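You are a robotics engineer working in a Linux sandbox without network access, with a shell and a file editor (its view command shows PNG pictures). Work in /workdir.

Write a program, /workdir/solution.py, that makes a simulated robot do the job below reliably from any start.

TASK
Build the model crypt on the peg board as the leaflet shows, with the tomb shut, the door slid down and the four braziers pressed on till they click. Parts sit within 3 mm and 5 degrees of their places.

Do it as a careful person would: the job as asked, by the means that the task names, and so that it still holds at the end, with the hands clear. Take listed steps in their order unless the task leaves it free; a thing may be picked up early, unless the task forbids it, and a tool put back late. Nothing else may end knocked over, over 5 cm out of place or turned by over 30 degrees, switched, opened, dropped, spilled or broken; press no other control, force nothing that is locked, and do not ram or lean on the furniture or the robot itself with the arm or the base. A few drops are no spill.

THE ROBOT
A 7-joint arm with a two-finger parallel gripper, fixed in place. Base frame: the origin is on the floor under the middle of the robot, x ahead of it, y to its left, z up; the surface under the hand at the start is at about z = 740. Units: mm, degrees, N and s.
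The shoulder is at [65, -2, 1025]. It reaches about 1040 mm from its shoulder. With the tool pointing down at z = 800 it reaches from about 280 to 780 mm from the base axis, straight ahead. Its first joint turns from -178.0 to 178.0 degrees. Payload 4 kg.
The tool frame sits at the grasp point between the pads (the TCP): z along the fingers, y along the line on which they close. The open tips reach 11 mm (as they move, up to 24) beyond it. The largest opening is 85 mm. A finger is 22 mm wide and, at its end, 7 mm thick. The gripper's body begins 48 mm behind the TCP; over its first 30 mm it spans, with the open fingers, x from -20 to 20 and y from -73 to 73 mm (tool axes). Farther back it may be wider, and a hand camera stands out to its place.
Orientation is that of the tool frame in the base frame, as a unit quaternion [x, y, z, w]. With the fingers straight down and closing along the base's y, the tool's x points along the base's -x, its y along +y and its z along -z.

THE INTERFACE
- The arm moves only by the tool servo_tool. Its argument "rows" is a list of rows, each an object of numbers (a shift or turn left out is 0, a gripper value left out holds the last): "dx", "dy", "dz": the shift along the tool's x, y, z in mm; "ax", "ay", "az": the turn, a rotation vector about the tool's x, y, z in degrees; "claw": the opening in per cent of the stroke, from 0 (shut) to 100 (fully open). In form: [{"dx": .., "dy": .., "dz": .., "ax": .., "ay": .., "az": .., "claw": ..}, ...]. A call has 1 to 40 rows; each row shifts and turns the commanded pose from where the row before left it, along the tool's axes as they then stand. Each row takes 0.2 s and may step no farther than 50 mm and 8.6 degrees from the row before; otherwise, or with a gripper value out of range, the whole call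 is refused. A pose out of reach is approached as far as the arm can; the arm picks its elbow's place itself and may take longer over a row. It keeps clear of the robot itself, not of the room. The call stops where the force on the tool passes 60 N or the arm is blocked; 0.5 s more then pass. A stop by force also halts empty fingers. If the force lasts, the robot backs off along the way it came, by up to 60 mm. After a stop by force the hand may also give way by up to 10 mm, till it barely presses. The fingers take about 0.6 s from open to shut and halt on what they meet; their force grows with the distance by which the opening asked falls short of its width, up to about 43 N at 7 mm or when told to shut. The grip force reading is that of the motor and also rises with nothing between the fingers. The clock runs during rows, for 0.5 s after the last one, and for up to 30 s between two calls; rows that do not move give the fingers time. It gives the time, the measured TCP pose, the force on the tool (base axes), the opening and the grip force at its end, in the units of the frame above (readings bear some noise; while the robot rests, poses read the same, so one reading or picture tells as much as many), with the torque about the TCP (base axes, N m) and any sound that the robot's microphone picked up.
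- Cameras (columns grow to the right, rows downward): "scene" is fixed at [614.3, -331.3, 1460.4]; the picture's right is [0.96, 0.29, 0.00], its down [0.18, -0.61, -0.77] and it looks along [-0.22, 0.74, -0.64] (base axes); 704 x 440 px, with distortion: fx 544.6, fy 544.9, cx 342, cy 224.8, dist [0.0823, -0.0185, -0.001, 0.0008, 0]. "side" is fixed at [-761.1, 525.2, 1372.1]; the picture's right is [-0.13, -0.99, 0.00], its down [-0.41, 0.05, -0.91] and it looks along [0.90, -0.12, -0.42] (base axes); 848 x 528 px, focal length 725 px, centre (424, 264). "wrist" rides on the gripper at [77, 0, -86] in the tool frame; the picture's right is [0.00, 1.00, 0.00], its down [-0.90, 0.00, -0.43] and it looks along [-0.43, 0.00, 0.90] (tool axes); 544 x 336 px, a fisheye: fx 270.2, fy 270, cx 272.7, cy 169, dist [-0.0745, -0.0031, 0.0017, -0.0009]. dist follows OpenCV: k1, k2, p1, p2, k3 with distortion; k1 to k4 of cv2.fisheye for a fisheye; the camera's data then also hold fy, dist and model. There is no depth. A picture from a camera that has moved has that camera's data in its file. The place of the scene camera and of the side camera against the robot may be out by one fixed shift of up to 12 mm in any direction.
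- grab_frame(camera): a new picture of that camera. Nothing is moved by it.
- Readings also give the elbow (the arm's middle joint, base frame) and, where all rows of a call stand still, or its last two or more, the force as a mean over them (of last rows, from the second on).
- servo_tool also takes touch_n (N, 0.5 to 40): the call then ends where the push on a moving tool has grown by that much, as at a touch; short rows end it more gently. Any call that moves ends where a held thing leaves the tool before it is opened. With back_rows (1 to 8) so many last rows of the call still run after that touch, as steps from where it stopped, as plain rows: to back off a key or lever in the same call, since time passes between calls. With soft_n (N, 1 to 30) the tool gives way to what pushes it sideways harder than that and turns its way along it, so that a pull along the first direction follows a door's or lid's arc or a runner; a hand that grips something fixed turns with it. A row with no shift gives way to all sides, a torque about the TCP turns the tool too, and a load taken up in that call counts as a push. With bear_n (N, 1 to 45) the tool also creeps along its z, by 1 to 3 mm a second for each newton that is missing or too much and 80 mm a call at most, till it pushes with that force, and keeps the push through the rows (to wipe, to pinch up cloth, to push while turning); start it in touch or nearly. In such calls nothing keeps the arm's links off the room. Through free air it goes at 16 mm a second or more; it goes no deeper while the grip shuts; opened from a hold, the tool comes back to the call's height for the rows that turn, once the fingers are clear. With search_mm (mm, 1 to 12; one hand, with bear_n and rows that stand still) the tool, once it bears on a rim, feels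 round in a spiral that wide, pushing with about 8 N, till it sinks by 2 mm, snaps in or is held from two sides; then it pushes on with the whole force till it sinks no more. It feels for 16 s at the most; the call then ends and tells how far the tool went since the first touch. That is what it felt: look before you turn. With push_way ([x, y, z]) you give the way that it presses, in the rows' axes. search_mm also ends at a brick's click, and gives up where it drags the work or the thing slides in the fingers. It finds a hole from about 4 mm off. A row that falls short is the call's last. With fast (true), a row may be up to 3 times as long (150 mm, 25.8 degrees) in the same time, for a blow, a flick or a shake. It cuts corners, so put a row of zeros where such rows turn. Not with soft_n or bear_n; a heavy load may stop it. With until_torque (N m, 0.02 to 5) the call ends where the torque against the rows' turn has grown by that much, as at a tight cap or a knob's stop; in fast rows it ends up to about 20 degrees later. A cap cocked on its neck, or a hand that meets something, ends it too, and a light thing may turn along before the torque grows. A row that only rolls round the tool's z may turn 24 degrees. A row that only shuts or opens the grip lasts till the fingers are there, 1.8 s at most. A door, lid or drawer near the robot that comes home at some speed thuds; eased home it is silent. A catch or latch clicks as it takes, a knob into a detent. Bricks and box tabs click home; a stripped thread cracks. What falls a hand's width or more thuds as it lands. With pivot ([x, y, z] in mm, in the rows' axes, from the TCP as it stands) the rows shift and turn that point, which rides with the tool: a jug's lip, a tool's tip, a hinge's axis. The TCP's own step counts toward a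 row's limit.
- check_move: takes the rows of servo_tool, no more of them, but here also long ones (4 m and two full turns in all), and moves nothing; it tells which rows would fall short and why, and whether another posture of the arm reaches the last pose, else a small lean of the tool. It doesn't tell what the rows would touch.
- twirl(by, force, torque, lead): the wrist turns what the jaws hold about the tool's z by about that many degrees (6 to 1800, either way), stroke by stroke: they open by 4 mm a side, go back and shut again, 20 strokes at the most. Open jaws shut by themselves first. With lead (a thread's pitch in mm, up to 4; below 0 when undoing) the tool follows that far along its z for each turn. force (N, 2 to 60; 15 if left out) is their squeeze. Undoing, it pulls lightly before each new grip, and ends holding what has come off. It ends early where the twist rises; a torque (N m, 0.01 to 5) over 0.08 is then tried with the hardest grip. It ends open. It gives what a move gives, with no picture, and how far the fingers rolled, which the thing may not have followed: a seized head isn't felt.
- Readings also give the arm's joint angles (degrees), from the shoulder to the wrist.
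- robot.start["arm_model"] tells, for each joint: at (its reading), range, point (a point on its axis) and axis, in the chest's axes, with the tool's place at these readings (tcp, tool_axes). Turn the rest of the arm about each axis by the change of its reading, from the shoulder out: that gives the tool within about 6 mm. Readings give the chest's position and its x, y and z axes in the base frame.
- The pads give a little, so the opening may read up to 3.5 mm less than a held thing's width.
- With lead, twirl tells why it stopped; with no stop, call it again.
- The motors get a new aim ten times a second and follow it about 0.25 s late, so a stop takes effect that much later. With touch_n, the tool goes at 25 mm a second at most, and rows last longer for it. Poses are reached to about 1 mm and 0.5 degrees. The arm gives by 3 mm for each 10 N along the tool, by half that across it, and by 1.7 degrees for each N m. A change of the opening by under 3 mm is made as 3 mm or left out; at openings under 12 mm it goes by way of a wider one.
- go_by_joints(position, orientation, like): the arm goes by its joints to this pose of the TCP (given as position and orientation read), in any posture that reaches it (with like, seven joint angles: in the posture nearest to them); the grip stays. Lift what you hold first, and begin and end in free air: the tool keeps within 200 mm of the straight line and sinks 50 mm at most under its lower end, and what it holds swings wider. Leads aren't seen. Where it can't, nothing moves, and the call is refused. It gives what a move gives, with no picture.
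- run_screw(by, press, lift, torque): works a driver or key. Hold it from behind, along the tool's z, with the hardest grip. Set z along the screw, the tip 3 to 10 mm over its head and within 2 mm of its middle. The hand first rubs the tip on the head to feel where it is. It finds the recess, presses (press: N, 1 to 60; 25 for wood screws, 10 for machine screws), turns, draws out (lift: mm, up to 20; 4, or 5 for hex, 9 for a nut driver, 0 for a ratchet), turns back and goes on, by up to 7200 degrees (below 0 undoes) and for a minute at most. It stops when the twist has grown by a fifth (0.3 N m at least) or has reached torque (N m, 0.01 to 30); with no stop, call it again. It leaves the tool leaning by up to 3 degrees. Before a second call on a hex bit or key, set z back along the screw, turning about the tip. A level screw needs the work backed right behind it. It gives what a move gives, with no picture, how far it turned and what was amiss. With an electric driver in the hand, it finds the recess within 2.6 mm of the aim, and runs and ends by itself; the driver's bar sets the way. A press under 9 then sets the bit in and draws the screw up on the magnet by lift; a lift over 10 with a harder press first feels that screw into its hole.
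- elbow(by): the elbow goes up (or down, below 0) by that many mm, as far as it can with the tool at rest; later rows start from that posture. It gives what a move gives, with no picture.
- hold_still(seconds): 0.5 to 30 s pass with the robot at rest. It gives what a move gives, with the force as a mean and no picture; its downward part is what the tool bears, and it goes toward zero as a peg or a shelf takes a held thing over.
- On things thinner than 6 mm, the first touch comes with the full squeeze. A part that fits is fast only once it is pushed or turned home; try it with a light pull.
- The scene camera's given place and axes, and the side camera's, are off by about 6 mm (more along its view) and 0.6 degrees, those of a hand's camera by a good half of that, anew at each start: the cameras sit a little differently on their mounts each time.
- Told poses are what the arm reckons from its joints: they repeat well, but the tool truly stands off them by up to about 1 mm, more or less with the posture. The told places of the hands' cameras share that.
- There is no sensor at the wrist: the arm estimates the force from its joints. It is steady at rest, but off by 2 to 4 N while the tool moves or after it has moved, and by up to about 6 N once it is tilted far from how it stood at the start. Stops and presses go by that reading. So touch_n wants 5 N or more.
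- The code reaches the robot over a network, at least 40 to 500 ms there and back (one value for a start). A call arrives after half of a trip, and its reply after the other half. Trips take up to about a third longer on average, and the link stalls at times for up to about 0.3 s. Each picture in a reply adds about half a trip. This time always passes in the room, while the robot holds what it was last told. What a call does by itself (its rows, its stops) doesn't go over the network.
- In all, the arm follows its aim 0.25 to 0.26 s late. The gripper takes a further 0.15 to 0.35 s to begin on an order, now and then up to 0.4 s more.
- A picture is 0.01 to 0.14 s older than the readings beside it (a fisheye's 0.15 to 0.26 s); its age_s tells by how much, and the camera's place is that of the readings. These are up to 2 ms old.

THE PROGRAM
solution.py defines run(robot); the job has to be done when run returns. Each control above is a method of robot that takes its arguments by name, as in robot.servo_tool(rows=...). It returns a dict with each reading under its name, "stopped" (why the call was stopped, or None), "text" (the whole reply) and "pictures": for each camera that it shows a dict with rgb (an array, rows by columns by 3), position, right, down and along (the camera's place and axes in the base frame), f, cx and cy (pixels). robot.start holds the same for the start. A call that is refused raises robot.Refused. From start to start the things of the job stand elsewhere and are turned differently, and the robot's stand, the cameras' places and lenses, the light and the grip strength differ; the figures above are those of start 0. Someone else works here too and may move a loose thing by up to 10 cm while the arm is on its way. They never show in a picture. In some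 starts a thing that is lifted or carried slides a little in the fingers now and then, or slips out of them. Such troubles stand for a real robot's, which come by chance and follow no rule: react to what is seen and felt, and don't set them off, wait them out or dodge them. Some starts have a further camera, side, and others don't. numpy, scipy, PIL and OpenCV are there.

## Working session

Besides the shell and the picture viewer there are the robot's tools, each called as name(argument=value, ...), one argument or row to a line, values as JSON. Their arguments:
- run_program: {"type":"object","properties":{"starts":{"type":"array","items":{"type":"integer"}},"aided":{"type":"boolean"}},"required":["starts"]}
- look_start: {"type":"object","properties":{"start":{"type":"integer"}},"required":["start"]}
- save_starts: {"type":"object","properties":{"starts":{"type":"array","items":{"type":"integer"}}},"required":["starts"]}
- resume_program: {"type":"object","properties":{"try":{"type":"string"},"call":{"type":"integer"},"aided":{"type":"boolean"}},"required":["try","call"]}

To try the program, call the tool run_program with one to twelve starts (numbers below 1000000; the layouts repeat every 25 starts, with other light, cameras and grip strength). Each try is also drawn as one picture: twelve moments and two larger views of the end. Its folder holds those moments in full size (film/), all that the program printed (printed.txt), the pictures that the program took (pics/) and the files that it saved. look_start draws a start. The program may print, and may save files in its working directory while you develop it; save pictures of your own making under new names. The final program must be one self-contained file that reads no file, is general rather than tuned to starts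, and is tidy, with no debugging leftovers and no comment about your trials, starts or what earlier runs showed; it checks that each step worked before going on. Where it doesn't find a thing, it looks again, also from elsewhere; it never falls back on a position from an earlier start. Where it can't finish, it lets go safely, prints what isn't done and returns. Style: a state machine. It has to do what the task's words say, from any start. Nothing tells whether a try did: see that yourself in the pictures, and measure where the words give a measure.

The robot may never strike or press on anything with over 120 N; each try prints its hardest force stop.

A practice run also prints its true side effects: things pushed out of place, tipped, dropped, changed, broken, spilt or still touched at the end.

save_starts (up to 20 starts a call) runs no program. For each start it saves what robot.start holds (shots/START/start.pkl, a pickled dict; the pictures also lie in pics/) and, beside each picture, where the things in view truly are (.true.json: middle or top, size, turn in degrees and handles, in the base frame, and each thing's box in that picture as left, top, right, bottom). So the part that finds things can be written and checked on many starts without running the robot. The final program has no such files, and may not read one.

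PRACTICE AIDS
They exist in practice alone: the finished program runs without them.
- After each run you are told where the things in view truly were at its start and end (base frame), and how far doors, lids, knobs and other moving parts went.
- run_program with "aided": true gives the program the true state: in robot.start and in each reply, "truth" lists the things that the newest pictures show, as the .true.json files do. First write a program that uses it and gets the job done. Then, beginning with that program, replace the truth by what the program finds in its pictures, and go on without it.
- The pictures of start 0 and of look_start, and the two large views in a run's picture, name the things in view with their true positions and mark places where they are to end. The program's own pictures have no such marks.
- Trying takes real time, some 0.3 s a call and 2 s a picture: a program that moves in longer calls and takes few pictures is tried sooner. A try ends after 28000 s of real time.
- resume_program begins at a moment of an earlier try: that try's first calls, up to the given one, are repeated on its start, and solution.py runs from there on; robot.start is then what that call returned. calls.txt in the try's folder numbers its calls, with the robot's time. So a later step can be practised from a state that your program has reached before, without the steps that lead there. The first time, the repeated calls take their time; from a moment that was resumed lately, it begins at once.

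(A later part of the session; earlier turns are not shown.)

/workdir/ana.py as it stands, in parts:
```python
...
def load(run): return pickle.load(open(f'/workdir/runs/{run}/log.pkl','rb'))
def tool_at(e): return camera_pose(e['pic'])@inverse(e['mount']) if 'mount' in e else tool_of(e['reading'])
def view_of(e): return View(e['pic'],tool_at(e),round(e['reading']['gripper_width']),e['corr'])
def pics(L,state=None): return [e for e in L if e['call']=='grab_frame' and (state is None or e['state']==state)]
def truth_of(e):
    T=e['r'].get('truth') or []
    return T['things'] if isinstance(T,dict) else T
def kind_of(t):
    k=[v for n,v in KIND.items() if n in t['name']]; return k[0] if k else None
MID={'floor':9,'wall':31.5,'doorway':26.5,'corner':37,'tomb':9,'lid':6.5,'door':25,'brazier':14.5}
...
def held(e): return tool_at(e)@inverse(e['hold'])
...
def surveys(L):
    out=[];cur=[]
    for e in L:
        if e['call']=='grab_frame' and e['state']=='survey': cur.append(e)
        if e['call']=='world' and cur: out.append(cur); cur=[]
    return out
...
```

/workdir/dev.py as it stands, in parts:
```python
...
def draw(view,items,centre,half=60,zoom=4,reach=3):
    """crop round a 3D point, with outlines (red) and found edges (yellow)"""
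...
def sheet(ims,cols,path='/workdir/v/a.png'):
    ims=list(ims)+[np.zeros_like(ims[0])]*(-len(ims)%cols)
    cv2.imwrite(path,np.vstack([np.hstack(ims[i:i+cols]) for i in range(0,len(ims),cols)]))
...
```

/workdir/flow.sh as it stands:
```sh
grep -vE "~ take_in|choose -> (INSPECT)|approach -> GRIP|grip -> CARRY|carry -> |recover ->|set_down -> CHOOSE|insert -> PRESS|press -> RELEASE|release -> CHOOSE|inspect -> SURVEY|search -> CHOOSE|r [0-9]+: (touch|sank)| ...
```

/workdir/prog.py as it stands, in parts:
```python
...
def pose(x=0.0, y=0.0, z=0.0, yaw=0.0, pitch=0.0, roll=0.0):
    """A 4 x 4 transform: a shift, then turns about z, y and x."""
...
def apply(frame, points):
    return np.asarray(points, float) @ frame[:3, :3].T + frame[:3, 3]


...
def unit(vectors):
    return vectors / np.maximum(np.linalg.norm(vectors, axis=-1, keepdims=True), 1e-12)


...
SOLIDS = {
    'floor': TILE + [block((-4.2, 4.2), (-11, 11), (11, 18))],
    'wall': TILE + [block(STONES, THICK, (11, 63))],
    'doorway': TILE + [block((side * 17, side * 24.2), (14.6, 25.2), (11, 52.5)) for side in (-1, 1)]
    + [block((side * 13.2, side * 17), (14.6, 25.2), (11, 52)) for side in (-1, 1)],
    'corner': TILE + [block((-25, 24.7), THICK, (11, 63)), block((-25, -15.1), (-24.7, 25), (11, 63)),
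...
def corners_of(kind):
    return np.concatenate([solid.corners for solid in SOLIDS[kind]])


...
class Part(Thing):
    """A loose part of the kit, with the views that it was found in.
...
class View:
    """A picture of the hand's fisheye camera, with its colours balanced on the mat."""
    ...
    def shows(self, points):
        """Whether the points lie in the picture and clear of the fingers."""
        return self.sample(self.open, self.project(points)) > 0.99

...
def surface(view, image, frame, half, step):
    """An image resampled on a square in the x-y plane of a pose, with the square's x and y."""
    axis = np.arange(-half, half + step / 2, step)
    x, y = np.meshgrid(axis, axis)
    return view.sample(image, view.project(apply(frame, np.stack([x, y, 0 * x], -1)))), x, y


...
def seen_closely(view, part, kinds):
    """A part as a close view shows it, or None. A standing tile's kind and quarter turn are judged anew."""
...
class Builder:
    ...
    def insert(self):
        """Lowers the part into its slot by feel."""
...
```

run_program(
  starts=[50,52,53,54,59,63],
  aided=true,
)

```text
start 50: the program ran to its end; ended at 2566 s after 1216 calls; force stops 0; side effects: none; picture: runs/023_start50/film.png
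truly, at the start (base frame, mm): peg board middle [381.0, 348.0, 752.0], turned -43.0 degrees; pegged floor tile middle [527.0, 243.0, 749.0], turned -75.0 degrees; crypt wall tile middle [87.0, 423.0, 771.0], turned -117.0 degrees; crypt wall tile middle [236.0, 643.0, 771.0], turned -154.0 degrees; crypt wall tile middle [648.0, 158.0, 771.0], turned -112.0 degrees; grooved doorway tile middle [638.0, 303.0, 766.0], turned 28.0 degrees; crypt corner tile middle [172.0, 350.0, 777.0], turned 82.0 degrees; crypt corner tile middle [774.0, 309.0, 777.0], turned -62.0 degrees; crypt corner tile middle [399.0, 104.0, 777.0], turned 99.0 degrees; crypt corner tile middle [266.0, 543.0, 777.0], turned -102.0 degrees; model tomb middle [292.0, 458.0, 749.0], turned -14.0 degrees; tomb lid middle [484.0, 131.0, 746.0], turned -73.0 degrees; model plank door middle [205.0, 442.0, 769.0], turned -65.0 degrees; model brazier middle [414.0, 499.0, 749.0], turned 117.0 degrees; model brazier middle [320.0, 170.0, 749.0], turned 96.0 degrees; model brazier middle [226.0, 262.0, 749.0], turned 116.0 degrees
truly, at the end (base frame, mm): peg board middle [381.0, 348.0, 752.0], turned -43.0 degrees; pegged floor tile middle [385.0, 353.0, 763.0], turned -44.0 degrees; crypt wall tile middle [347.0, 389.0, 785.0], turned 47.0 degrees; crypt wall tile middle [422.0, 317.0, 785.0], turned -134.0 degrees; crypt wall tile middle [420.0, 390.0, 785.0], turned -44.0 degrees; grooved doorway tile middle [350.0, 315.0, 780.0], turned 137.0 degrees; crypt corner tile middle [387.0, 279.0, 791.0], turned 137.0 degrees; crypt corner tile middle [459.0, 355.0, 791.0], turned -133.0 degrees; crypt corner tile middle [312.0, 350.0, 791.0], turned 47.0 degrees; crypt corner tile middle [383.0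, 426.0, 791.0], turned -43.0 degrees; model tomb middle [385.0, 354.0, 776.0], turned -44.0 degrees; tomb lid middle [385.0, 354.0, 788.0], turned -44.0 degrees; model plank door middle [336.0, 300.0, 792.0], turned -43.0 degrees; model brazier middle [483.0, 356.0, 836.0], turned -84.0 degrees; model brazier middle [288.0, 350.0, 836.0], turned 170.0 degrees; model brazier middle [388.0, 255.0, 836.0], turned 152.0 degrees
The crypt is built.
t 2565.8 surveys 17 tries 49 mishaps 9

start 52: the program ran to its end; ended at 2896 s after 1168 calls; force stops 0; side effects: none; picture: runs/023_start52/film.png
truly, at the start (base frame, mm): peg board middle [493.0, 451.0, 752.0], turned -52.0 degrees; pegged floor tile middle [319.0, 387.0, 749.0], turned 22.0 degrees; crypt wall tile middle [422.0, 636.0, 771.0], turned 101.0 degrees; crypt wall tile middle [298.0, 608.0, 771.0], turned 144.0 degrees; crypt wall tile middle [755.0, 300.0, 771.0], turned 18.0 degrees; grooved doorway tile middle [698.0, 223.0, 766.0], turned -38.0 degrees; crypt corner tile middle [333.0, 762.0, 777.0], turned -96.0 degrees; crypt corner tile middle [713.0, 378.0, 777.0], turned -53.0 degrees; crypt corner tile middle [636.0, 302.0, 777.0], turned 88.0 degrees; crypt corner tile middle [405.0, 309.0, 777.0], turned 50.0 degrees; model tomb middle [204.0, 570.0, 749.0], turned -95.0 degrees; tomb lid middle [522.0, 267.0, 746.0], turned 118.0 degrees; model plank door middle [330.0, 502.0, 769.0], turned -27.0 degrees; model brazier middle [439.0, 172.0, 749.0], turned -114.0 degrees; model brazier middle [295.0, 314.0, 749.0], turned -107.0 degrees; model brazier middle [509.0, 127.0, 749.0], turned 80.0 degrees
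truly, at the end (base frame, mm): peg board middle [493.0, 451.0, 752.0], turned -52.0 degrees; pegged floor tile middle [497.0, 455.0, 763.0], turned -52.0 degrees; crypt wall tile middle [422.0, 636.0, 771.0], turned 101.0 degrees; crypt wall tile middle [298.0, 608.0, 771.0], turned 144.0 degrees; crypt wall tile middle [755.0, 300.0, 771.0], turned 18.0 degrees; grooved doorway tile middle [698.0, 223.0, 766.0], turned -38.0 degrees; crypt corner tile middle [333.0, 762.0, 777.0], turned -96.0 degrees; crypt corner tile middle [713.0, 378.0, 777.0], turned -53.0 degrees; crypt corner tile middle [636.0, 302.0, 777.0], turned 88.0 degrees; crypt corner tile middle [405.0, 309.0, 777.0], turned 50.0 degrees; model tomb middle [494.0, 452.0, 776.0], turned -52.0 degrees; tomb lid middle [505.0, 244.0, 746.0], turned 175.0 degrees; model plank door middle [330.0, 502.0, 769.0], turned -27.0 degrees; model brazier middle [439.0, 172.0, 749.0], turned -114.0 degrees; model brazier middle [295.0, 314.0, 749.0], turned -107.0 degrees; model brazier middle [509.0, 127.0, 749.0], turned 80.0 degrees
Not in place: 1 x lid, 3 x wall, 1 x doorway, 4 x corner, 1 x door, 4 x brazier
t 2895.9 surveys 19 tries 35 mishaps 1

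start 53: the program ran to its end; ended at 4795 s after 2240 calls; force stops 0; side effects: none; picture: runs/023_start53/film.png
truly, at the start (base frame, mm): peg board middle [622.0, 394.0, 752.0], turned -41.0 degrees; pegged floor tile middle [810.0, 364.0, 749.0], turned 107.0 degrees; crypt wall tile middle [497.0, 499.0, 771.0], turned 28.0 degrees; crypt wall tile middle [433.0, 613.0, 771.0], turned 88.0 degrees; crypt wall tile middle [932.0, 355.0, 771.0], turned 172.0 degrees; grooved doorway tile middle [715.0, 142.0, 766.0], turned 41.0 degrees; crypt corner tile middle [316.0, 432.0, 777.0], turned 58.0 degrees; crypt corner tile middle [729.0, 255.0, 777.0], turned 104.0 degrees; crypt corner tile middle [576.0, 221.0, 777.0], turned 46.0 degrees; crypt corner tile middle [467.0, 745.0, 777.0], turned 166.0 degrees; model tomb middle [461.0, 314.0, 749.0], turned 64.0 degrees; tomb lid middle [668.0, 217.0, 746.0], turned -156.0 degrees; model plank door middle [404.0, 491.0, 769.0], turned -50.0 degrees; model brazier middle [471.0, 223.0, 749.0], turned -27.0 degrees; model brazier middle [426.0, 266.0, 749.0], turned 10.0 degrees; model brazier middle [686.0, 69.0, 749.0], turned -123.0 degrees
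truly, at the end (base frame, mm): peg board middle [620.0, 394.0, 752.0], turned -43.0 degrees; pegged floor tile middle [624.0, 399.0, 763.0], turned -44.0 degrees; crypt wall tile middle [659.0, 437.0, 785.0], turned -43.0 degrees; crypt wall tile middle [586.0, 434.0, 785.0], turned 46.0 degrees; crypt wall tile middle [662.0, 364.0, 785.0], turned -132.0 degrees; grooved doorway tile middle [588.0, 361.0, 780.0], turned 135.0 degrees; crypt corner tile middle [621.0, 472.0, 791.0], turned -43.0 degrees; crypt corner tile middle [626.0, 325.0, 791.0], turned 138.0 degrees; crypt corner tile middle [551.0, 396.0, 791.0], turned 44.0 degrees; crypt corner tile middle [697.0, 402.0, 791.0], turned -132.0 degrees; model tomb middle [624.0, 399.0, 776.0], turned -44.0 degrees; tomb lid middle [624.0, 399.0, 788.0], turned -44.0 degrees; model plank door middle [586.0, 345.0, 789.0], turned 139.0 degrees; model brazier middle [471.0, 223.0, 749.0], turned -27.0 degrees; model brazier middle [426.0, 266.0, 749.0], turned 10.0 degrees; model brazier middle [686.0, 69.0, 749.0], turned -123.0 degrees
Not in place: 1 x door, 4 x brazier
t 4795.3 surveys 29 tries 47 mishaps 4

start 54: the program ran to its end; ended at 1171 s after 555 calls; force stops 0; side effects: none; picture: runs/023_start54/film.png
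truly, at the start (base frame, mm): peg board middle [474.0, 219.0, 752.0], turned -144.0 degrees; pegged floor tile middle [792.0, 140.0, 749.0], turned -117.0 degrees; crypt wall tile middle [517.0, 451.0, 771.0], turned -50.0 degrees; crypt wall tile middle [295.0, 449.0, 771.0], turned 174.0 degrees; crypt wall tile middle [688.0, 115.0, 771.0], turned -151.0 degrees; grooved doorway tile middle [511.0, 9.0, 766.0], turned 139.0 degrees; crypt corner tile middle [334.0, 581.0, 777.0], turned -1.0 degrees; crypt corner tile middle [713.0, 239.0, 777.0], turned -32.0 degrees; crypt corner tile middle [608.0, -72.0, 777.0], turned -74.0 degrees; crypt corner tile middle [393.0, 473.0, 777.0], turned -77.0 degrees; model tomb middle [253.0, 343.0, 749.0], turned -131.0 degrees; tomb lid middle [556.0, 75.0, 746.0], turned 163.0 degrees; model plank door middle [365.0, 367.0, 769.0], turned -34.0 degrees; model brazier middle [554.0, 356.0, 749.0], turned 50.0 degrees; model brazier middle [681.0, 25.0, 749.0], turned -9.0 degrees; model brazier middle [386.0, 88.0, 749.0], turned 59.0 degrees
truly, at the end (base frame, mm): peg board middle [474.0, 219.0, 752.0], turned -144.0 degrees; pegged floor tile middle [478.0, 214.0, 763.0], turned -144.0 degrees; crypt wall tile middle [519.0, 245.0, 785.0], turned -54.0 degrees; crypt wall tile middle [507.0, 172.0, 785.0], turned -144.0 degrees; crypt wall tile middle [435.0, 184.0, 785.0], turned 126.0 degrees; grooved doorway tile middle [447.0, 257.0, 780.0], turned 36.0 degrees; crypt corner tile middle [550.0, 202.0, 791.0], turned -144.0 degrees; crypt corner tile middle [405.0, 226.0, 791.0], turned 36.0 degrees; crypt corner tile middle [489.0, 287.0, 791.0], turned -54.0 degrees; crypt corner tile middle [466.0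, 142.0, 791.0], turned 126.0 degrees; model tomb middle [478.0, 214.0, 776.0], turned 36.0 degrees; tomb lid middle [477.0, 214.0, 788.0], turned -144.0 degrees; model plank door middle [435.0, 272.0, 792.0], turned 36.0 degrees; model brazier middle [462.0, 118.0, 836.0], turned -104.0 degrees; model brazier middle [492.0, 310.0, 836.0], turned 28.0 degrees; model brazier middle [381.0, 230.0, 836.0], turned 143.0 degrees
The crypt is built.
t 1170.6 surveys 5 tries 30 mishaps 4

start 59: the program ran to its end; ended at 1320 s after 652 calls; force stops 0; side effects: none; picture: runs/023_start59/film.png
truly, at the start (base frame, mm): peg board middle [523.0, 385.0, 752.0], turned -53.0 degrees; pegged floor tile middle [601.0, 146.0, 749.0], turned 10.0 degrees; crypt wall tile middle [394.0, 663.0, 771.0], turned -141.0 degrees; crypt wall tile middle [432.0, 254.0, 771.0], turned 30.0 degrees; crypt wall tile middle [720.0, 175.0, 771.0], turned 128.0 degrees; grooved doorway tile middle [668.0, 87.0, 766.0], turned -145.0 degrees; crypt corner tile middle [414.0, 517.0, 777.0], turned -96.0 degrees; crypt corner tile middle [772.0, 275.0, 777.0], turned 21.0 degrees; crypt corner tile middle [648.0, 282.0, 777.0], turned 103.0 degrees; crypt corner tile middle [261.0, 563.0, 777.0], turned -148.0 degrees; model tomb middle [238.0, 379.0, 749.0], turned 77.0 degrees; tomb lid middle [588.0, 24.0, 746.0], turned -67.0 degrees; model plank door middle [336.0, 308.0, 769.0], turned -47.0 degrees; model brazier middle [463.0, 100.0, 749.0], turned -170.0 degrees; model brazier middle [254.0, 277.0, 749.0], turned 124.0 degrees; model brazier middle [592.0, 240.0, 749.0], turned 180.0 degrees
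truly, at the end (base frame, mm): peg board middle [523.0, 385.0, 752.0], turned -53.0 degrees; pegged floor tile middle [527.0, 388.0, 763.0], turned -53.0 degrees; crypt wall tile middle [559.0, 348.0, 785.0], turned -143.0 degrees; crypt wall tile middle [496.0, 430.0, 785.0], turned 38.0 degrees; crypt wall tile middle [568.0, 420.0, 785.0], turned -53.0 degrees; grooved doorway tile middle [486.0, 357.0, 780.0], turned 127.0 degrees; crypt corner tile middle [538.0, 461.0, 791.0], turned -53.0 degrees; crypt corner tile middle [518.0, 316.0, 791.0], turned 128.0 degrees; crypt corner tile middle [454.0, 398.0, 791.0], turned 38.0 degrees; crypt corner tile middle [600.0, 379.0, 791.0], turned -142.0 degrees; model tomb middle [527.0, 389.0, 776.0], turned -53.0 degrees; tomb lid middle [528.0, 389.0, 788.0], turned -53.0 degrees; model plank door middle [469.0, 345.0, 792.0], turned 127.0 degrees; model brazier middle [431.0, 401.0, 836.0], turned 172.0 degrees; model brazier middle [624.0, 376.0, 836.0], turned -158.0 degrees; model brazier middle [515.0, 292.0, 836.0], turned 36.0 degrees
The crypt is built.
t 1320.1 surveys 7 tries 33 mishaps 4

start 63: the program ran to its end; ended at 4601 s after 2118 calls; force stops 0; side effects: crypt door on the floor; picture: runs/023_start63/film.png
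truly, at the start (base frame, mm): peg board middle [530.0, 270.0, 752.0], turned -138.0 degrees; pegged floor tile middle [684.0, 187.0, 749.0], turned -71.0 degrees; crypt wall tile middle [595.0, 428.0, 771.0], turned 95.0 degrees; crypt wall tile middle [304.0, 457.0, 771.0], turned -13.0 degrees; crypt wall tile middle [870.0, 191.0, 771.0], turned -132.0 degrees; grooved doorway tile middle [560.0, 13.0, 766.0], turned 52.0 degrees; crypt corner tile middle [304.0, 587.0, 777.0], turned -133.0 degrees; crypt corner tile middle [738.0, 287.0, 777.0], turned 2.0 degrees; crypt corner tile middle [642.0, 93.0, 777.0], turned -80.0 degrees; crypt corner tile middle [522.0, 550.0, 777.0], turned 168.0 degrees; model tomb middle [453.0, 439.0, 749.0], turned 129.0 degrees; tomb lid middle [733.0, 108.0, 746.0], turned -42.0 degrees; model plank door middle [385.0, 383.0, 769.0], turned -80.0 degrees; model brazier middle [298.0, 351.0, 749.0], turned 49.0 degrees; model brazier middle [335.0, 235.0, 749.0], turned -5.0 degrees; model brazier middle [640.0, 355.0, 749.0], turned -4.0 degrees
truly, at the end (base frame, mm): peg board middle [527.0, 266.0, 752.0], turned -138.0 degrees; pegged floor tile middle [532.0, 262.0, 763.0], turned -138.0 degrees; crypt wall tile middle [494.0, 227.0, 785.0], turned 132.0 degrees; crypt wall tile middle [567.0, 223.0, 785.0], turned -138.0 degrees; crypt wall tile middle [570.0, 297.0, 785.0], turned -48.0 degrees; grooved doorway tile middle [444.0, 434.0, 766.0], turned -122.0 degrees; crypt corner tile middle [605.0, 259.0, 791.0], turned -138.0 degrees; crypt corner tile middle [458.0, 266.0, 791.0], turned 43.0 degrees; crypt corner tile middle [535.0, 336.0, 791.0], turned -48.0 degrees; crypt corner tile middle [528.0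, 189.0, 791.0], turned 132.0 degrees; model tomb middle [532.0, 262.0, 776.0], turned -137.0 degrees; tomb lid middle [533.0, 262.0, 788.0], turned -137.0 degrees; model plank door middle [378.0, -120.0, 4.0], turned -102.0 degrees; model brazier middle [298.0, 351.0, 749.0], turned 49.0 degrees; model brazier middle [335.0, 235.0, 749.0], turned -5.0 degrees; model brazier middle [640.0, 355.0, 749.0], turned -4.0 degrees
Not in place: 1 x door, 4 x brazier
t 4601.3 surveys 28 tries 50 mishaps 12
```

```bash
cd /workdir; for s in 52 54 59; do echo == $s; bash flow.sh 023_start$s | grep -v "RAISED Dropped \['_exp" | head -48; done
```

```text
== 52
38 find_board -> CHOOSE loose 16 
!!! FALL tomb [-68 -17 108]
94 survey -> SEARCH loose 14 missing {'tomb': 1}
 f tomb q 2.11 B [-70 -16 11] up [ 0.08 0.09 -0.99]
112 1 tomb STAGE cost 11.5 w 42 tilt 45 at [441 498 765]
125 set_down -> SURVEY 
152 survey -> CHOOSE loose 15 
164 inspect -> CHOOSE 
164 1 tomb STAGE cost 13.5 w 42 tilt 45 at [182 496 752]
174 grip -> SURVEY 
201 survey -> CHOOSE loose 15 
201 1 tomb STAGE cost 13.5 w 42 tilt 45 at [182 497 752]
212 grip -> SURVEY 
239 survey -> CHOOSE loose 15 
239 1 tomb STAGE cost 14.0 w 42 tilt 15 at [146 554 752]
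249 grip -> SURVEY 
276 survey -> CHOOSE loose 15 
276 1 tomb STAGE cost 13.5 w 42 tilt 15 at [146 554 752]
286 grip -> SURVEY 
313 survey -> CHOOSE loose 15 
313 1 tomb STAGE cost 8.9 w 42 tilt 45 at [156 569 752]
 ~ follow -0.04 -> 0.27 [ 7.7 0.1 13 -0 -2.4 -0 ]
 359 {'bear_n', 'search_mm'} [-0.9 0.5 4.1 0.1 0 -1 ] F [-0 -1 7] w 25.9 
360 insert -> CARRY 
 368 {'bear_n', 'search_mm'} [-6.8 0.9 4.6 -0.3 0.2 0 ] F [-0 -1 7] w 25.9 
369 insert -> PUT_ASIDE 
369 put_aside -> CARRY 
375 set_down -> SURVEY 
402 survey -> CHOOSE loose 14 
414 inspect -> CHOOSE 
 426 {'bear_n', 'search_mm'} [ 0.6 0.8 6.2 0.4 -0.4 -0.3] F [-0 -0 7] w 25.9 
427 insert -> CARRY 
 433 {'bear_n', 'search_mm'} [-6.4 0.6 6.2 0.5 -0.2 0 ] F [ 0 -0 7] w 25.9 
434 insert -> PUT_ASIDE 
434 put_aside -> CARRY 
440 set_down -> SURVEY 
467 survey -> CHOOSE loose 14 
479 inspect -> CHOOSE 
 491 {'bear_n', 'search_mm'} [-0.1 -0.9 3.7 -0.7 0.1 -0.4] F [ 0 -0 7] w 25.9 
492 insert -> CARRY 
 500 {'bear_n', 'search_mm'} [ 5.9 -0.5 3.9 0 -0.1 0.1] F [-0 0 7] w 25.9 
501 insert -> PUT_ASIDE 
501 put_aside -> CARRY 
507 set_down -> SURVEY 
534 survey -> CHOOSE loose 14 
546 inspect -> CHOOSE 
 560 {'bear_n', 'search_mm'} [ 0 1.2 6.6 0.6 0.2 -1 ] F [-0 0 7] w 25.9 
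561 insert -> CARRY 
== 54
36 find_board -> CHOOSE loose 16 
!!! FALL floor [-213 244 84]
75 survey -> CHOOSE loose 16 
85 inspect -> CHOOSE 
!!! FALL wall [-99 185 89]
188 survey -> CHOOSE loose 12 
198 inspect -> CHOOSE 
!!! FALL corner [ -97 -181 95]
300 survey -> CHOOSE loose 8 
310 inspect -> CHOOSE 
344 10 corner STAGE cost 5.7 w 11 tilt 38 at [400 471 756]
!!! FALL door [ 3 -190 89]
413 survey -> CHOOSE loose 5 
423 inspect -> CHOOSE 
458 13 brazier STAGE cost 0.4 w 18 tilt 0 at [663 295 749]
486 14 brazier STAGE cost 0.8 w 18 tilt 0 at [386 87 749]
515 15 brazier STAGE cost 1.7 w 18 tilt 15 at [554 355 749]
554 inspect -> CHOOSE 
554 choose -> FINISH 
555 finish -> DONE 
== 59
38 find_board -> CHOOSE loose 16 
63 grip -> SURVEY 
90 survey -> CHOOSE loose 15 
!!! FALL lid [ 328 -167 88]
141 survey -> CHOOSE loose 14 
153 inspect -> CHOOSE 
!!! FALL doorway [ 73 -32 97]
257 survey -> CHOOSE loose 10 
269 inspect -> CHOOSE 
269 6 doorway STAGE cost 9.0 w 11 tilt 38 at [586 243 765]
!!! FALL corner [-315 -104 86]
350 survey -> CHOOSE loose 8 
362 inspect -> CHOOSE 
393 10 corner STAGE cost 9.4 w 50.8 tilt 8 at [330 632 756]
406 set_down -> SURVEY 
433 survey -> CHOOSE loose 6 
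!!! FALL door [ -43 -176 95]
489 survey -> CHOOSE loose 5 
501 inspect -> CHOOSE 
514 release -> RETAKE 
517 retake -> PRESS 
534 inspect -> CHOOSE 
568 14 brazier STAGE cost 0.0 w 18 tilt 0 at [601 219 749]
600 15 brazier STAGE cost 6.9 w 18 tilt 8 at [253 277 749]
 ~ seen_closely brazier -> brazier moved [8.8 1.9]
620 approach -> CHOOSE 
651 inspect -> CHOOSE 
651 choose -> FINISH 
652 finish -> DONE 
```

```bash
cd /workdir && python /tmp/h1.py 023_start52 164 174 tomb | cut -c1-200; python /tmp/h1.py 023_start52 239 249 tomb | cut -c1-200 | sed -n 2,6p; cat > /tmp/v1.py <<'E'
import sys; sys.path.insert(0,'/workdir')
from ana import *
L=load(sys.argv[1]); a,b=int(sys.argv[2]),int(sys.argv[3]); ims=[]
for e in pics(L):
    if a<=e['n']<=b and e['state'] in sys.argv[4].split(','):
        v=view_of(e); F=held(e) if e['load'] else e['part']; k=e['kind']; c=apply(F,[0,0,MID[k]])
        T=[x for x in truth_of(e) if kind_of(x)==k]; x=T and min(T,key=lambda t:np.linalg.norm(t['centre']-c))
        print(e['n'],e['state'],k,c.round(),'up',F[:3,2].round(2),'x',F[:3,0].round(2),x and (x['centre'],x['yaw'],x['tilt']))
        im=draw(v,[(SOLIDS[k],F)],c,50,3); cv2.putText(im,str(e['n']),(3,15),0,0.5,(255,255,255)); ims.append(im)
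sheet(ims[:16],4)
E
python /tmp/v1.py 023_start52 160 360 approach,grip,carry
```

```text
164 inspect grab_ {'camera': 'wrist'} 0 t None None w None F None   [([182.0, 497.0, 752.0], -1.0, 90)]
165 approach servo {} 13 t 399.9 [196.5, 489.3, 866.2] w 85.3 F [-0.3, -0.7, 0.0]   [([182.0, 497.0, 752.0], -1.0, 90)]
166 approach grab_ {'camera': 'wrist'} 0 t None None w None F None   [([182.0, 497.0, 752.0], -1.0, 90)]
167 grip servo {'touch_n': 10.0} 26 t 406.5 [194.9, 489.6, 766.6] w 73.1 F [-0.8, -1.1, 1.9]   [([182.0, 497.0, 752.0], -1.0, 90)]
168 grip servo {} 2 t 408.9 [195.0, 489.7, 767.1] w 45.4 F [-0.7, -0.8, 1.5]   [([182.0, 498.0, 752.0], -137.0, 90)]
169 grip servo {} 2 t 410.5 [195.0, 489.7, 767.0] w 74.2 F [-0.6, -0.9, 1.4]   [([182.0, 498.0, 752.0], 0.0, 90)]
170 grip servo {} 2 t 412.7 [195.0, 489.7, 767.0] w 45.4 F [-0.8, -0.8, 1.5]   [([182.0, 498.0, 752.0], -160.0, 90)]
171 grip servo {} 2 t 414.3 [195.0, 489.8, 767.0] w 74.2 F [-0.6, -0.9, 1.6]   [([182.0, 498.0, 752.0], 0.0, 90)]
172 grip servo {} 2 t 416.6 [195.0, 489.8, 767.0] w 45.4 F [-0.5, -0.8, 1.6]   [([182.0, 498.0, 752.0], -160.0, 90)]
173 grip servo {} 2 t 418.4 [195.0, 489.7, 767.0] w 74.2 F [-0.5, -0.9, 1.6]   [([182.0, 498.0, 752.0], 0.0, 90)]
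174 grip servo {} 8 t 420.9 [195.6, 489.7, 866.3] w 74.2 F [-1.0, 0.2, -0.5]   [([182.0, 498.0, 752.0], 0.0, 90)]
240 approach servo {} 29 t 565.9 [135.5, 547.3, 867.2] w 85.3 F [1.1, 1.0, -0.4]   [([146.0, 554.0, 752.0], 166.0, 90)]
241 approach grab_ {'camera': 'wrist'} 0 t None None w None F None   [([146.0, 554.0, 752.0], 166.0, 90)]
242 grip servo {'touch_n': 10.0} 26 t 572.5 [135.2, 545.7, 767.3] w 73.1 F [0.7, 0.2, 1.2]   [([146.0, 554.0, 752.0], 166.0, 90)]
243 grip servo {} 2 t 574.6 [135.3, 545.9, 767.5] w 45.7 F [0.7, 0.3, 1.5]   [([145.0, 555.0, 752.0], 116.0, 90)]
244 grip servo {} 2 t 576.3 [135.3, 545.8, 767.5] w 74.2 F [0.6, 0.1, 1.5]   [([145.0, 555.0, 752.0], 12.0, 90)]
166 approach tomb [182. 496. 752.] up [1. 0. 0.] x [ 0.  0. -1.] ([182.0, 497.0, 752.0], -1.0, 90)
203 approach tomb [182. 497. 752.] up [ 1.   -0.03  0.  ] x [ 0. -0. -1.] ([182.0, 498.0, 752.0], 0.0, 90)
241 approach tomb [146. 554. 752.] up [-0.98 -0.21  0.  ] x [-0. -0. -1.] ([146.0, 554.0, 752.0], 166.0, 90)
278 approach tomb [145. 554. 752.] up [-0.98 -0.22  0.  ] x [-0. -0. -1.] ([145.0, 555.0, 752.0], 12.0, 90)
315 approach tomb [156. 568. 752.] up [ 0.78 -0.63  0.  ] x [-0.  0.  1.] ([156.0, 569.0, 752.0], -37.0, 90)
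319 grip tomb [163. 564. 749.] up [-0.06  0.04 -1.  ] x [-0.79  0.61  0.07] ([156.0, 569.0, 752.0], 159.0, 90)
322 carry tomb [583. 189. 849.] up [ 0. -0.  1.] x [-0. -1. -0.] ([584.0, 188.0, 848.0], -90.0, 180)
328 approach tomb [584. 190. 749.] up [0. 0. 1.] x [-0. -1.  0.] ([584.0, 188.0, 749.0], -90.0, 180)
333 grip tomb [585. 187. 745.] up [-0.71 -0.    0.71] x [0.71 0.   0.71] ([584.0, 188.0, 749.0], -90.0, 180)
336 carry tomb [497. 453. 876.] up [-0. -0.  1.] x [ 0.63 -0.78 -0.  ] ([497.0, 454.0, 876.0], -51.0, 180)
346 approach lid [523. 267. 747.] up [0. 0. 1.] x [ 0.48 -0.88  0.  ] ([522.0, 267.0, 746.0], 118.0, 0)
350 grip lid [528. 268. 748.] up [-0.  0.  1.] x [ 0.46 -0.89  0.  ] ([523.0, 266.0, 747.0], 117.0, 3)
353 carry lid [498. 454. 887.] up [-0.  0.  1.] x [ 0.62 -0.78  0.  ] ([498.0, 455.0, 887.0], 128.0, 3)
```

View /workdir/v/a.png

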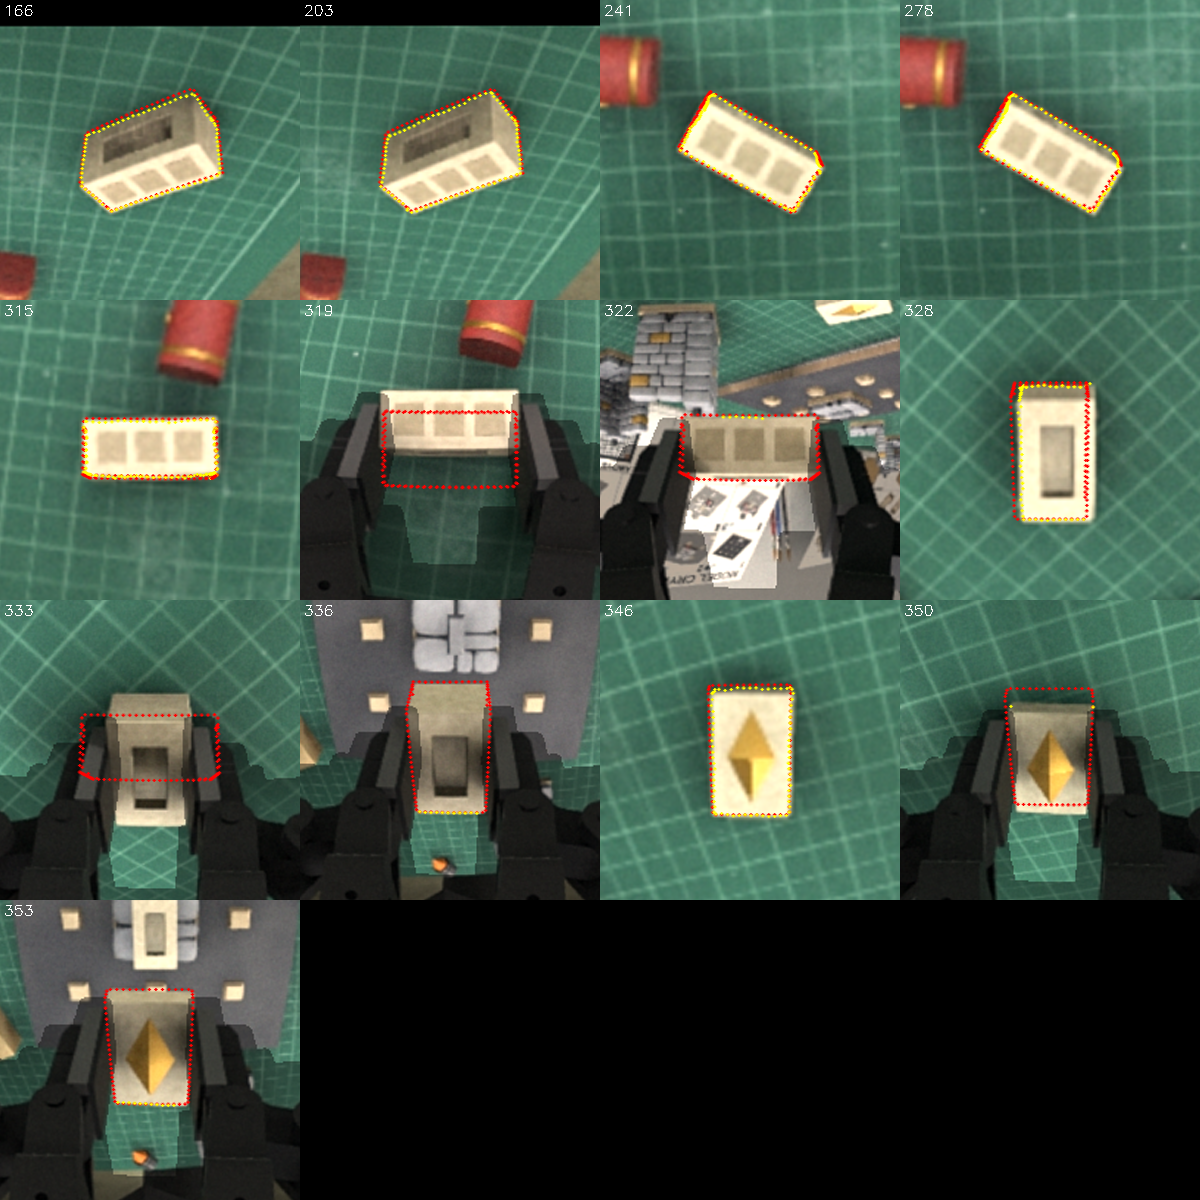

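```bash
cd /workdir && cat > /tmp/t1.py <<'E'
import sys; sys.path.insert(0,'/workdir')
from ana import *
out=[]
def add(tag,P,F):
    for e in P:
        v=view_of(e)
        if v.shows(apply(F,corners_of('tomb'))).all() and np.linalg.norm(v.origin-F[:3,3])<600: out.append((tag,e['pic'],tool_at(e),round(e['reading']['gripper_width']),e['corr'],F))
FL=pose(z=18,pitch=180)
L=load('023_start52'); ap={e['n']:e for e in pics(L,'approach')}; S={s[0]['n']:s for s in surveys(L)}; print(list(S))
def tomb(w): return [P for k,P,q in w['world']['loose'] if k=='tomb']
Ws=[x for x in L if x['call']=='world']
for (n,s),w in zip(S.items(),Ws[1:]):
    if tomb(w): print(n,tomb(w)[0][:3,2:].T.round(2))
sv=list(S.values())
for i,up in ((1,None),(2,None),(3,(-1,0,0)),(4,(-1,0,0)),(5,(-.8,.6,0))):
    F=tomb(Ws[i+1])[0]
    if up is None: up=(1,0,0)
    if F[:3,2]@up<0: F=F@FL
    add('side%d'%i,sv[i],F)
add('side166',[ap[166]],ap[166]['part']); add('down328',[ap[328]],seen_closely(view_of(ap[328]),Part('tomb',ap[328]['part']),['tomb']).pose@FL)
add('up52',pics(L,'find_board'),tomb(Ws[0])[0])
for run in ('023_start54','023_start59','022_start30','022_start45','022_start48','022_start49'):
    L=load(run); w=[x for x in L if x['call']=='world'][0]; P=pics(L,'find_board'); A=[e for e in pics(L,'approach') if e['kind']=='tomb']
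    for e in P: e['corr']=A[0]['corr']
    add('up'+run[-2:],P[:13],tomb(w)[0]); add('upc'+run[-2:],A[:1],tomb(w)[0])
pickle.dump(out,open('/tmp/tombs.pkl','wb'))
E
python /tmp/t1.py; cat > /tmp/t2.py <<'E'
import sys; sys.path.insert(0,'/workdir')
from ana import *
D=pickle.load(open('/tmp/tombs.pkl','rb')); FL=pose(z=18,pitch=180); ims={'top':[],'bottom':[]}
for tag,c,T,w,corr,F in D:
    v=View(c,T,w,corr)
    for name,G in (('top',F),('bottom',F@FL)):
        face=G@pose(z=18); ray=v.origin-face[:3,3]; cos=unit(ray)@face[:3,2]
        if cos>0.3:
            p,x,y=surface(v,v.light,face,24,0.5); im=cv2.cvtColor(np.uint8(np.clip((p-np.percentile(p,90))*200+220,0,255)),cv2.COLOR_GRAY2BGR)[:,14:-14]
            im=np.pad(im,((24,0),(0,2),(0,0))); cv2.putText(im,tag,(1,10),0,0.35,(0,255,255)); cv2.putText(im,'%.0f %.2f'%(np.linalg.norm(ray),cos),(1,21),0,0.35,(0,255,255)); ims[name].append(im)
print({k:len(v) for k,v in ims.items()})
a=ims['top'][:68]; a+= [0*a[0]]*(-len(a)%17); sheet(a+ims['bottom'][:34],17)
E
python /tmp/t2.py
```

```text
[70, 128, 177, 215, 252, 289, 378, 443, 510, 577, 646, 716, 786, 857, 925, 996, 1064, 1131]
128 [[  1.     0.     0.  ]
 [172.97 495.79 752.06]]
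177 [[  1.    -0.03   0.  ]
 [173.15 497.14 752.06]]
215 [[ -0.98  -0.21   0.  ]
 [154.49 555.57 752.06]]
252 [[ -0.98  -0.22   0.  ]
 [154.16 556.38 752.06]]
289 [[  0.78  -0.63   0.  ]
 [149.15 574.12 752.06]]
{'top': 53, 'bottom': 8}
```

View /workdir/v/a.png

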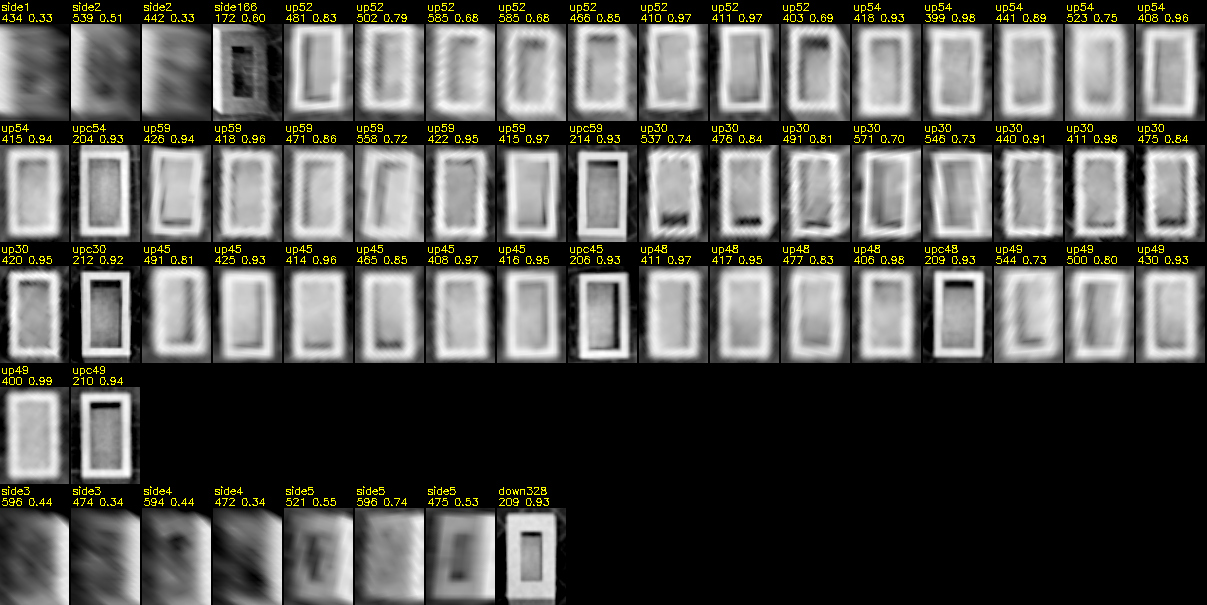

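```bash
cd /workdir && for s in 50 53 63; do echo == $s; bash flow.sh 023_start$s | grep -v "RAISED Dropped \['_exp" | grep -v "inspect -> CHOOSE" | sed -E "s/RAISED ([A-Za-z]+) \[.*/\1/; s/the held thing left the tool/left/; s/\{'[a-z_]+', '[a-z_]+'\}/S/; s/survey -> /sv /; s/ loose [0-9]+//; s/ F \[[^]]*\]//" | head -$([ $s = 50 ] && echo 70 || echo 62); done
```

```text
== 50
36 find_board -> CHOOSE 
 42 [178.8 18.1 85.8 0.1 0.1 -31.8] w 40.0 r 8: left 
42 grip Dropped
71 sv CHOOSE 
!!! FALL floor [184 28 87]
119 sv CHOOSE 
!!! FALL wall [-303 122 87]
227 sv CHOOSE 
 ~ follow 0.45 -> 0.84 [-0.1 0.3 6.2 0 0.1 0 ]
253 5 wall STAGE cost 14.3 w 11 tilt 15 at [206 612 765]
 ~ follow 0.16 -> 0.66 [1.3 0.4 4.1 0 5.1 0 ]
265 set_down -> SURVEY 
292 sv CHOOSE 
 332 [-160.7 -1.2 71 0.2 -0.1 -49.3] w 0.0 r 6: left 
332 grip Dropped
361 sv CHOOSE 
 ~ follow 0.39 -> 0.71 [-1.4 -0.1 2.5 -0 4.1 -0 ]
 402 S [-0.4 -1.4 -1 -1.6 0.3 -0.9] w 10.8 
 429 [-186.1 260.4 78.5 -0.2 0.2 72.2] w 0.0 r 6: left 
429 grip Dropped
458 sv CHOOSE 
468 10 corner STAGE cost 4.0 w 50.8 tilt 15 at [751 326 756]
 474 w 39.2 r 8: left 
474 grip Dropped
503 sv CHOOSE 
513 10 corner STAGE cost 1.4 w 11 tilt 15 at [757 266 756]
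525 set_down -> SURVEY 
552 sv CHOOSE 
552 10 corner STAGE cost 5.9 w 11 tilt 38 at [493 210 756]
!!! FALL corner [204 -4 94]
606 sv SEARCH missing {'corner': 1}
 f corner q 2.60 B [122 26 10] up [ 0.96 -0.23 0.15]
 f corner q 1.84 B [120 26 11] up [ 0.94 -0.27 0.21]
 f corner q 1.99 B [121 25 11] up [ 0.96 -0.24 0.16]
676 10 corner STAGE cost 9.6 w 11 tilt 29 at [490 289 764]
 ~ follow 0.36 -> 0.58 [ 0.9 0.1 1.3 0 -5.1 0 ]
687 set_down -> SURVEY 
714 sv CHOOSE 
 ~ follow 0.44 -> 0.74 [ 0.5 0.2 2.4 -0 -1.6 0 ]
!!! FALL door [-112 -44 101]
781 sv CHOOSE 
791 11 door STAGE cost 20.4 w 11 tilt 52 at [-95 958 762]
 ~ seen_closely none
793 approach -> SURVEY 
820 sv CHOOSE 
820 11 door STAGE cost 20.2 w 11 tilt 52 at [-96 958 762]
 ~ seen_closely none
823 approach -> SURVEY 
850 sv SEARCH missing {'door': 1}
 f door q 0.40 B [-189 -67 70] up [0.08 0.27 0.96]
 f door q 0.67 B [-758 104 6] up [ 0.09 0.39 -0.92]
928 11 door STAGE cost 24.0 w 4 tilt 49 at [-94 950 760]
938 grip -> SURVEY 
965 sv CHOOSE 
975 11 door STAGE cost 14.8 w 49 tilt 0 at [335 472 758]
990 set_down -> SURVEY 
1017 sv CHOOSE 
 ~ follow -0.01 -> 0.44 [-5.4 0.4 2 0 2.9 0 ]
1032 release -> RETAKE 
1035 retake -> PRESS 
 ~ seen_closely brazier -> brazier moved [3.2 1 ]
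1068 13 brazier STAGE cost 0.0 w 18 tilt 0 at [557 143 749]
 ~ seen_closely brazier -> brazier moved [3 0.1]
1101 14 brazier STAGE cost 1.5 w 18 tilt 0 at [226 260 749]
 1108 w 0.0 r 6: left 
1108 carry Dropped
1137 sv CHOOSE 
1147 14 brazier STAGE cost 2.1 w 18 tilt 15 at [254 185 749]
1175 15 brazier STAGE cost 2.8 w 18 tilt 23 at [414 498 749]
1215 choose -> FINISH 
== 53
38 find_board -> CHOOSE 
38 0 floor STAGE cost 5.7 w 50.8 tilt 22 at [810 365 748]
!!! FALL floor [ 122 -117 96]
89 sv SEARCH missing {'lid': 1}
 f lid q 0.26 B [ 151 -105 4] up [0.07 0.59 0.81]
 f lid q 2.14 B [ 155 -106 -4] up [-0.19 0.06 0.98]
125 0 lid STAGE cost 3.0 w 44 tilt 15 at [672 218 750]
136 set_down -> SURVEY 
163 sv CHOOSE 
252 5 wall STAGE cost 8.6 w 11 tilt 45 at [931 349 756]
!!! FALL doorway [ 232 -133 84]
320 sv CHOOSE 
396 10 corner STAGE cost 4.9 w 11 tilt 30 at [473 735 772]
!!! FALL corner [-290 -181 85]
445 sv CHOOSE 
457 10 corner STAGE cost 6.3 w 11 tilt 38 at [346 421 756]
!!! FALL door [-19 -68 111]
523 sv SEARCH missing {'door': 1}
 f door q 0.56 B [ 17 -63 34] up [0.98 0.01 0.2 ]
559 11 door STAGE cost 11.6 w 50 tilt 10 at [597 341 788]
568 grip -> SURVEY 
595 sv SEARCH missing {'door': 1}
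 f door q 0.57 B [ 16 -64 36] up [-0.98 0.01 0.18]
631 11 door STAGE cost 12.8 w 50 tilt 9 at [596 341 790]
641 grip -> SURVEY 
668 sv SEARCH missing {'door': 1}
 f door q 0.51 B [ 16 -64 35] up [ 0.98 -0.01 0.18]
704 11 door STAGE cost 12.0 w 50 tilt 9 at [595 341 789]
713 grip -> SURVEY 
740 sv SEARCH missing {'door': 1}
 f door q 0.54 B [ 16 -63 36] up [ 0.98 -0.03 0.17]
776 11 door STAGE cost 12.6 w 50 tilt 9 at [595 342 790]
785 grip -> SURVEY 
812 sv SEARCH missing {'door': 1}
 f door q 0.45 B [ 16 -64 35] up [0.98 0 0.18]
848 11 door STAGE cost 12.0 w 50 tilt 9 at [595 341 789]
858 grip -> SURVEY 
885 sv SEARCH missing {'door': 1}
 f door q 0.45 B [ 16 -64 36] up [-0.98 -0.01 0.2 ]
921 11 door STAGE cost 11.9 w 50 tilt 10 at [595 341 790]
933 grip -> SURVEY 
960 sv SEARCH missing {'door': 1}
 f door q 0.49 B [ 16 -64 33] up [0.98 0 0.19]
996 11 door STAGE cost 11.7 w 50 tilt 10 at [594 341 787]
1005 grip -> SURVEY 
1032 sv SEARCH missing {'door': 1}
 f door q 0.52 B [ 16 -63 35] up [ 0.98 -0.03 0.2 ]
1068 11 door STAGE cost 12.8 w 50 tilt 10 at [595 341 789]
1078 grip -> SURVEY 
1105 sv SEARCH missing {'door': 1}
 f door q 0.47 B [ 15 -63 35] up [-0.98 0.03 0.18]
1141 11 door STAGE cost 12.6 w 50 tilt 9 at [595 342 789]
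1150 grip -> SURVEY 
1177 sv SEARCH missing {'door': 1}
 f door q 0.52 B [ 16 -64 35] up [ 0.98 -0.01 0.18]
1213 11 door STAGE cost 11.6 w 50 tilt 9 at [594 342 789]
1222 grip -> SURVEY 
1249 sv SEARCH missing {'door': 1}
 f door q 0.54 B [ 16 -64 35] up [-0.98 0.01 0.18]
1285 11 door STAGE cost 12.1 w 50 tilt 9 at [594 341 789]
1294 grip -> SURVEY 
1321 sv SEARCH missing {'door': 1}
== 63
38 find_board -> CHOOSE 
 ~ follow 0.42 -> 0.87 [ 1.2 0.2 1.3 0 -1.8 0 ]
 50 S [ 5.3 0.4 -0 0 1.3 -0.3] w 50.8 
!!! FALL lid [-40 248 86]
109 sv CHOOSE 
!!! FALL wall [-149 -69 87]
190 sv CHOOSE 
217 5 wall STAGE cost 10.1 w 50.8 tilt 45 at [520 429 759]
 ~ follow 0.42 -> 0.71 [ 1.4 -0.1 0.9 0 -2.7 0 ]
!!! FALL corner [-188 -216 87]
332 sv CHOOSE 
 359 S [-0.9 0.5 0.1 -0.2 0.6 2.9] w 10.8 
363 10 corner STAGE cost 9.9 w 11 tilt 38 at [564 454 756]
!!! FALL door [ 26 -188 90]
431 sv SEARCH missing {'door': 1}
 f door q 0.79 B [ 92 -114 -0] up [-0.11 -0.92 -0.36]
 f door q 1.98 B [ 90 -114 -0] up [ 0.07 0.89 -0.45]
 f door q 2.03 B [ 90 -113 -1] up [ 0.01 0.93 -0.37]
503 11 door STAGE cost 9.1 w 30 tilt 8 at [389 285 753]
514 set_down -> SURVEY 
541 sv CHOOSE 
 ~ follow 0.22 -> 0.51 [-5.2 0.2 1.8 -0 2.8 -0 ]
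 564 S [ -0.3 37.5 -35.9 7.5 1.8 -0 ] w 49.9 
567 release -> RETAKE 
571 retake Dropped
600 sv CHOOSE 
 ~ presence fl0.70 to0.61 li0.57 wa0.70 wa0.75 wa0.74 do0.70 co0.68 co-0.14! co0.05! co0.67
639 sv SEARCH missing {'corner': 2}
 ~ confirms corner False
 ~ confirms corner False
 f corner q 1.13 B [-57 -97 19] up [ 1 0.01 -0.02]
 f corner q 0.67 B [-56 -95 18] up [ 1 -0.02 -0.02]
675 8 corner STAGE cost 16.8 w 50.8 tilt 8 at [509 372 773]
689 set_down -> SURVEY 
716 sv SEARCH missing {'corner': 1}
 ~ confirms corner False
 ~ confirms corner False
 f corner q 0.84 B [ 62 -101 16] up [ 0.06 -1 -0.03]
 f corner q 0.42 B [-13 -29 28] up [ 0.08 -0.99 0.14]
752 8 corner STAGE cost 7.9 w 50.8 tilt 9 at [419 295 770]
 ~ follow 0.43 -> 0.74 [ 1.1 0.4 0.3 0 -0.3 -0 ]
763 set_down -> SURVEY 
790 sv CHOOSE 
 ~ presence fl0.69 to0.63 li0.60 wa0.69 wa0.74 wa0.74 do0.70 co0.66 co-0.49! co-0.26! co0.66
819 9 corner STAGE cost 5.7 w 11 tilt 45 at [378 498 756]
850 11 door STAGE cost 14.3 w 49 tilt 0 at [442 362 744]
 ~ seen_closely none
852 approach -> SURVEY 
879 sv CHOOSE 
879 11 door STAGE cost 14.3 w 49 tilt 7 at [442 363 744]
889 grip -> SURVEY 
916 sv CHOOSE 
916 11 door STAGE cost 12.9 w 49 tilt 30 at [410 370 744]
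927 grip -> SURVEY 
954 sv CHOOSE 
954 11 door STAGE cost 6.5 w 49 tilt 0 at [417 366 744]
961 carry Dropped
990 sv CHOOSE 
1002 11 door STAGE cost 3.1 w 49 tilt 0 at [543 99 744]
1014 set_down -> SURVEY 
1041 sv CHOOSE 
1057 release -> RETAKE 
```

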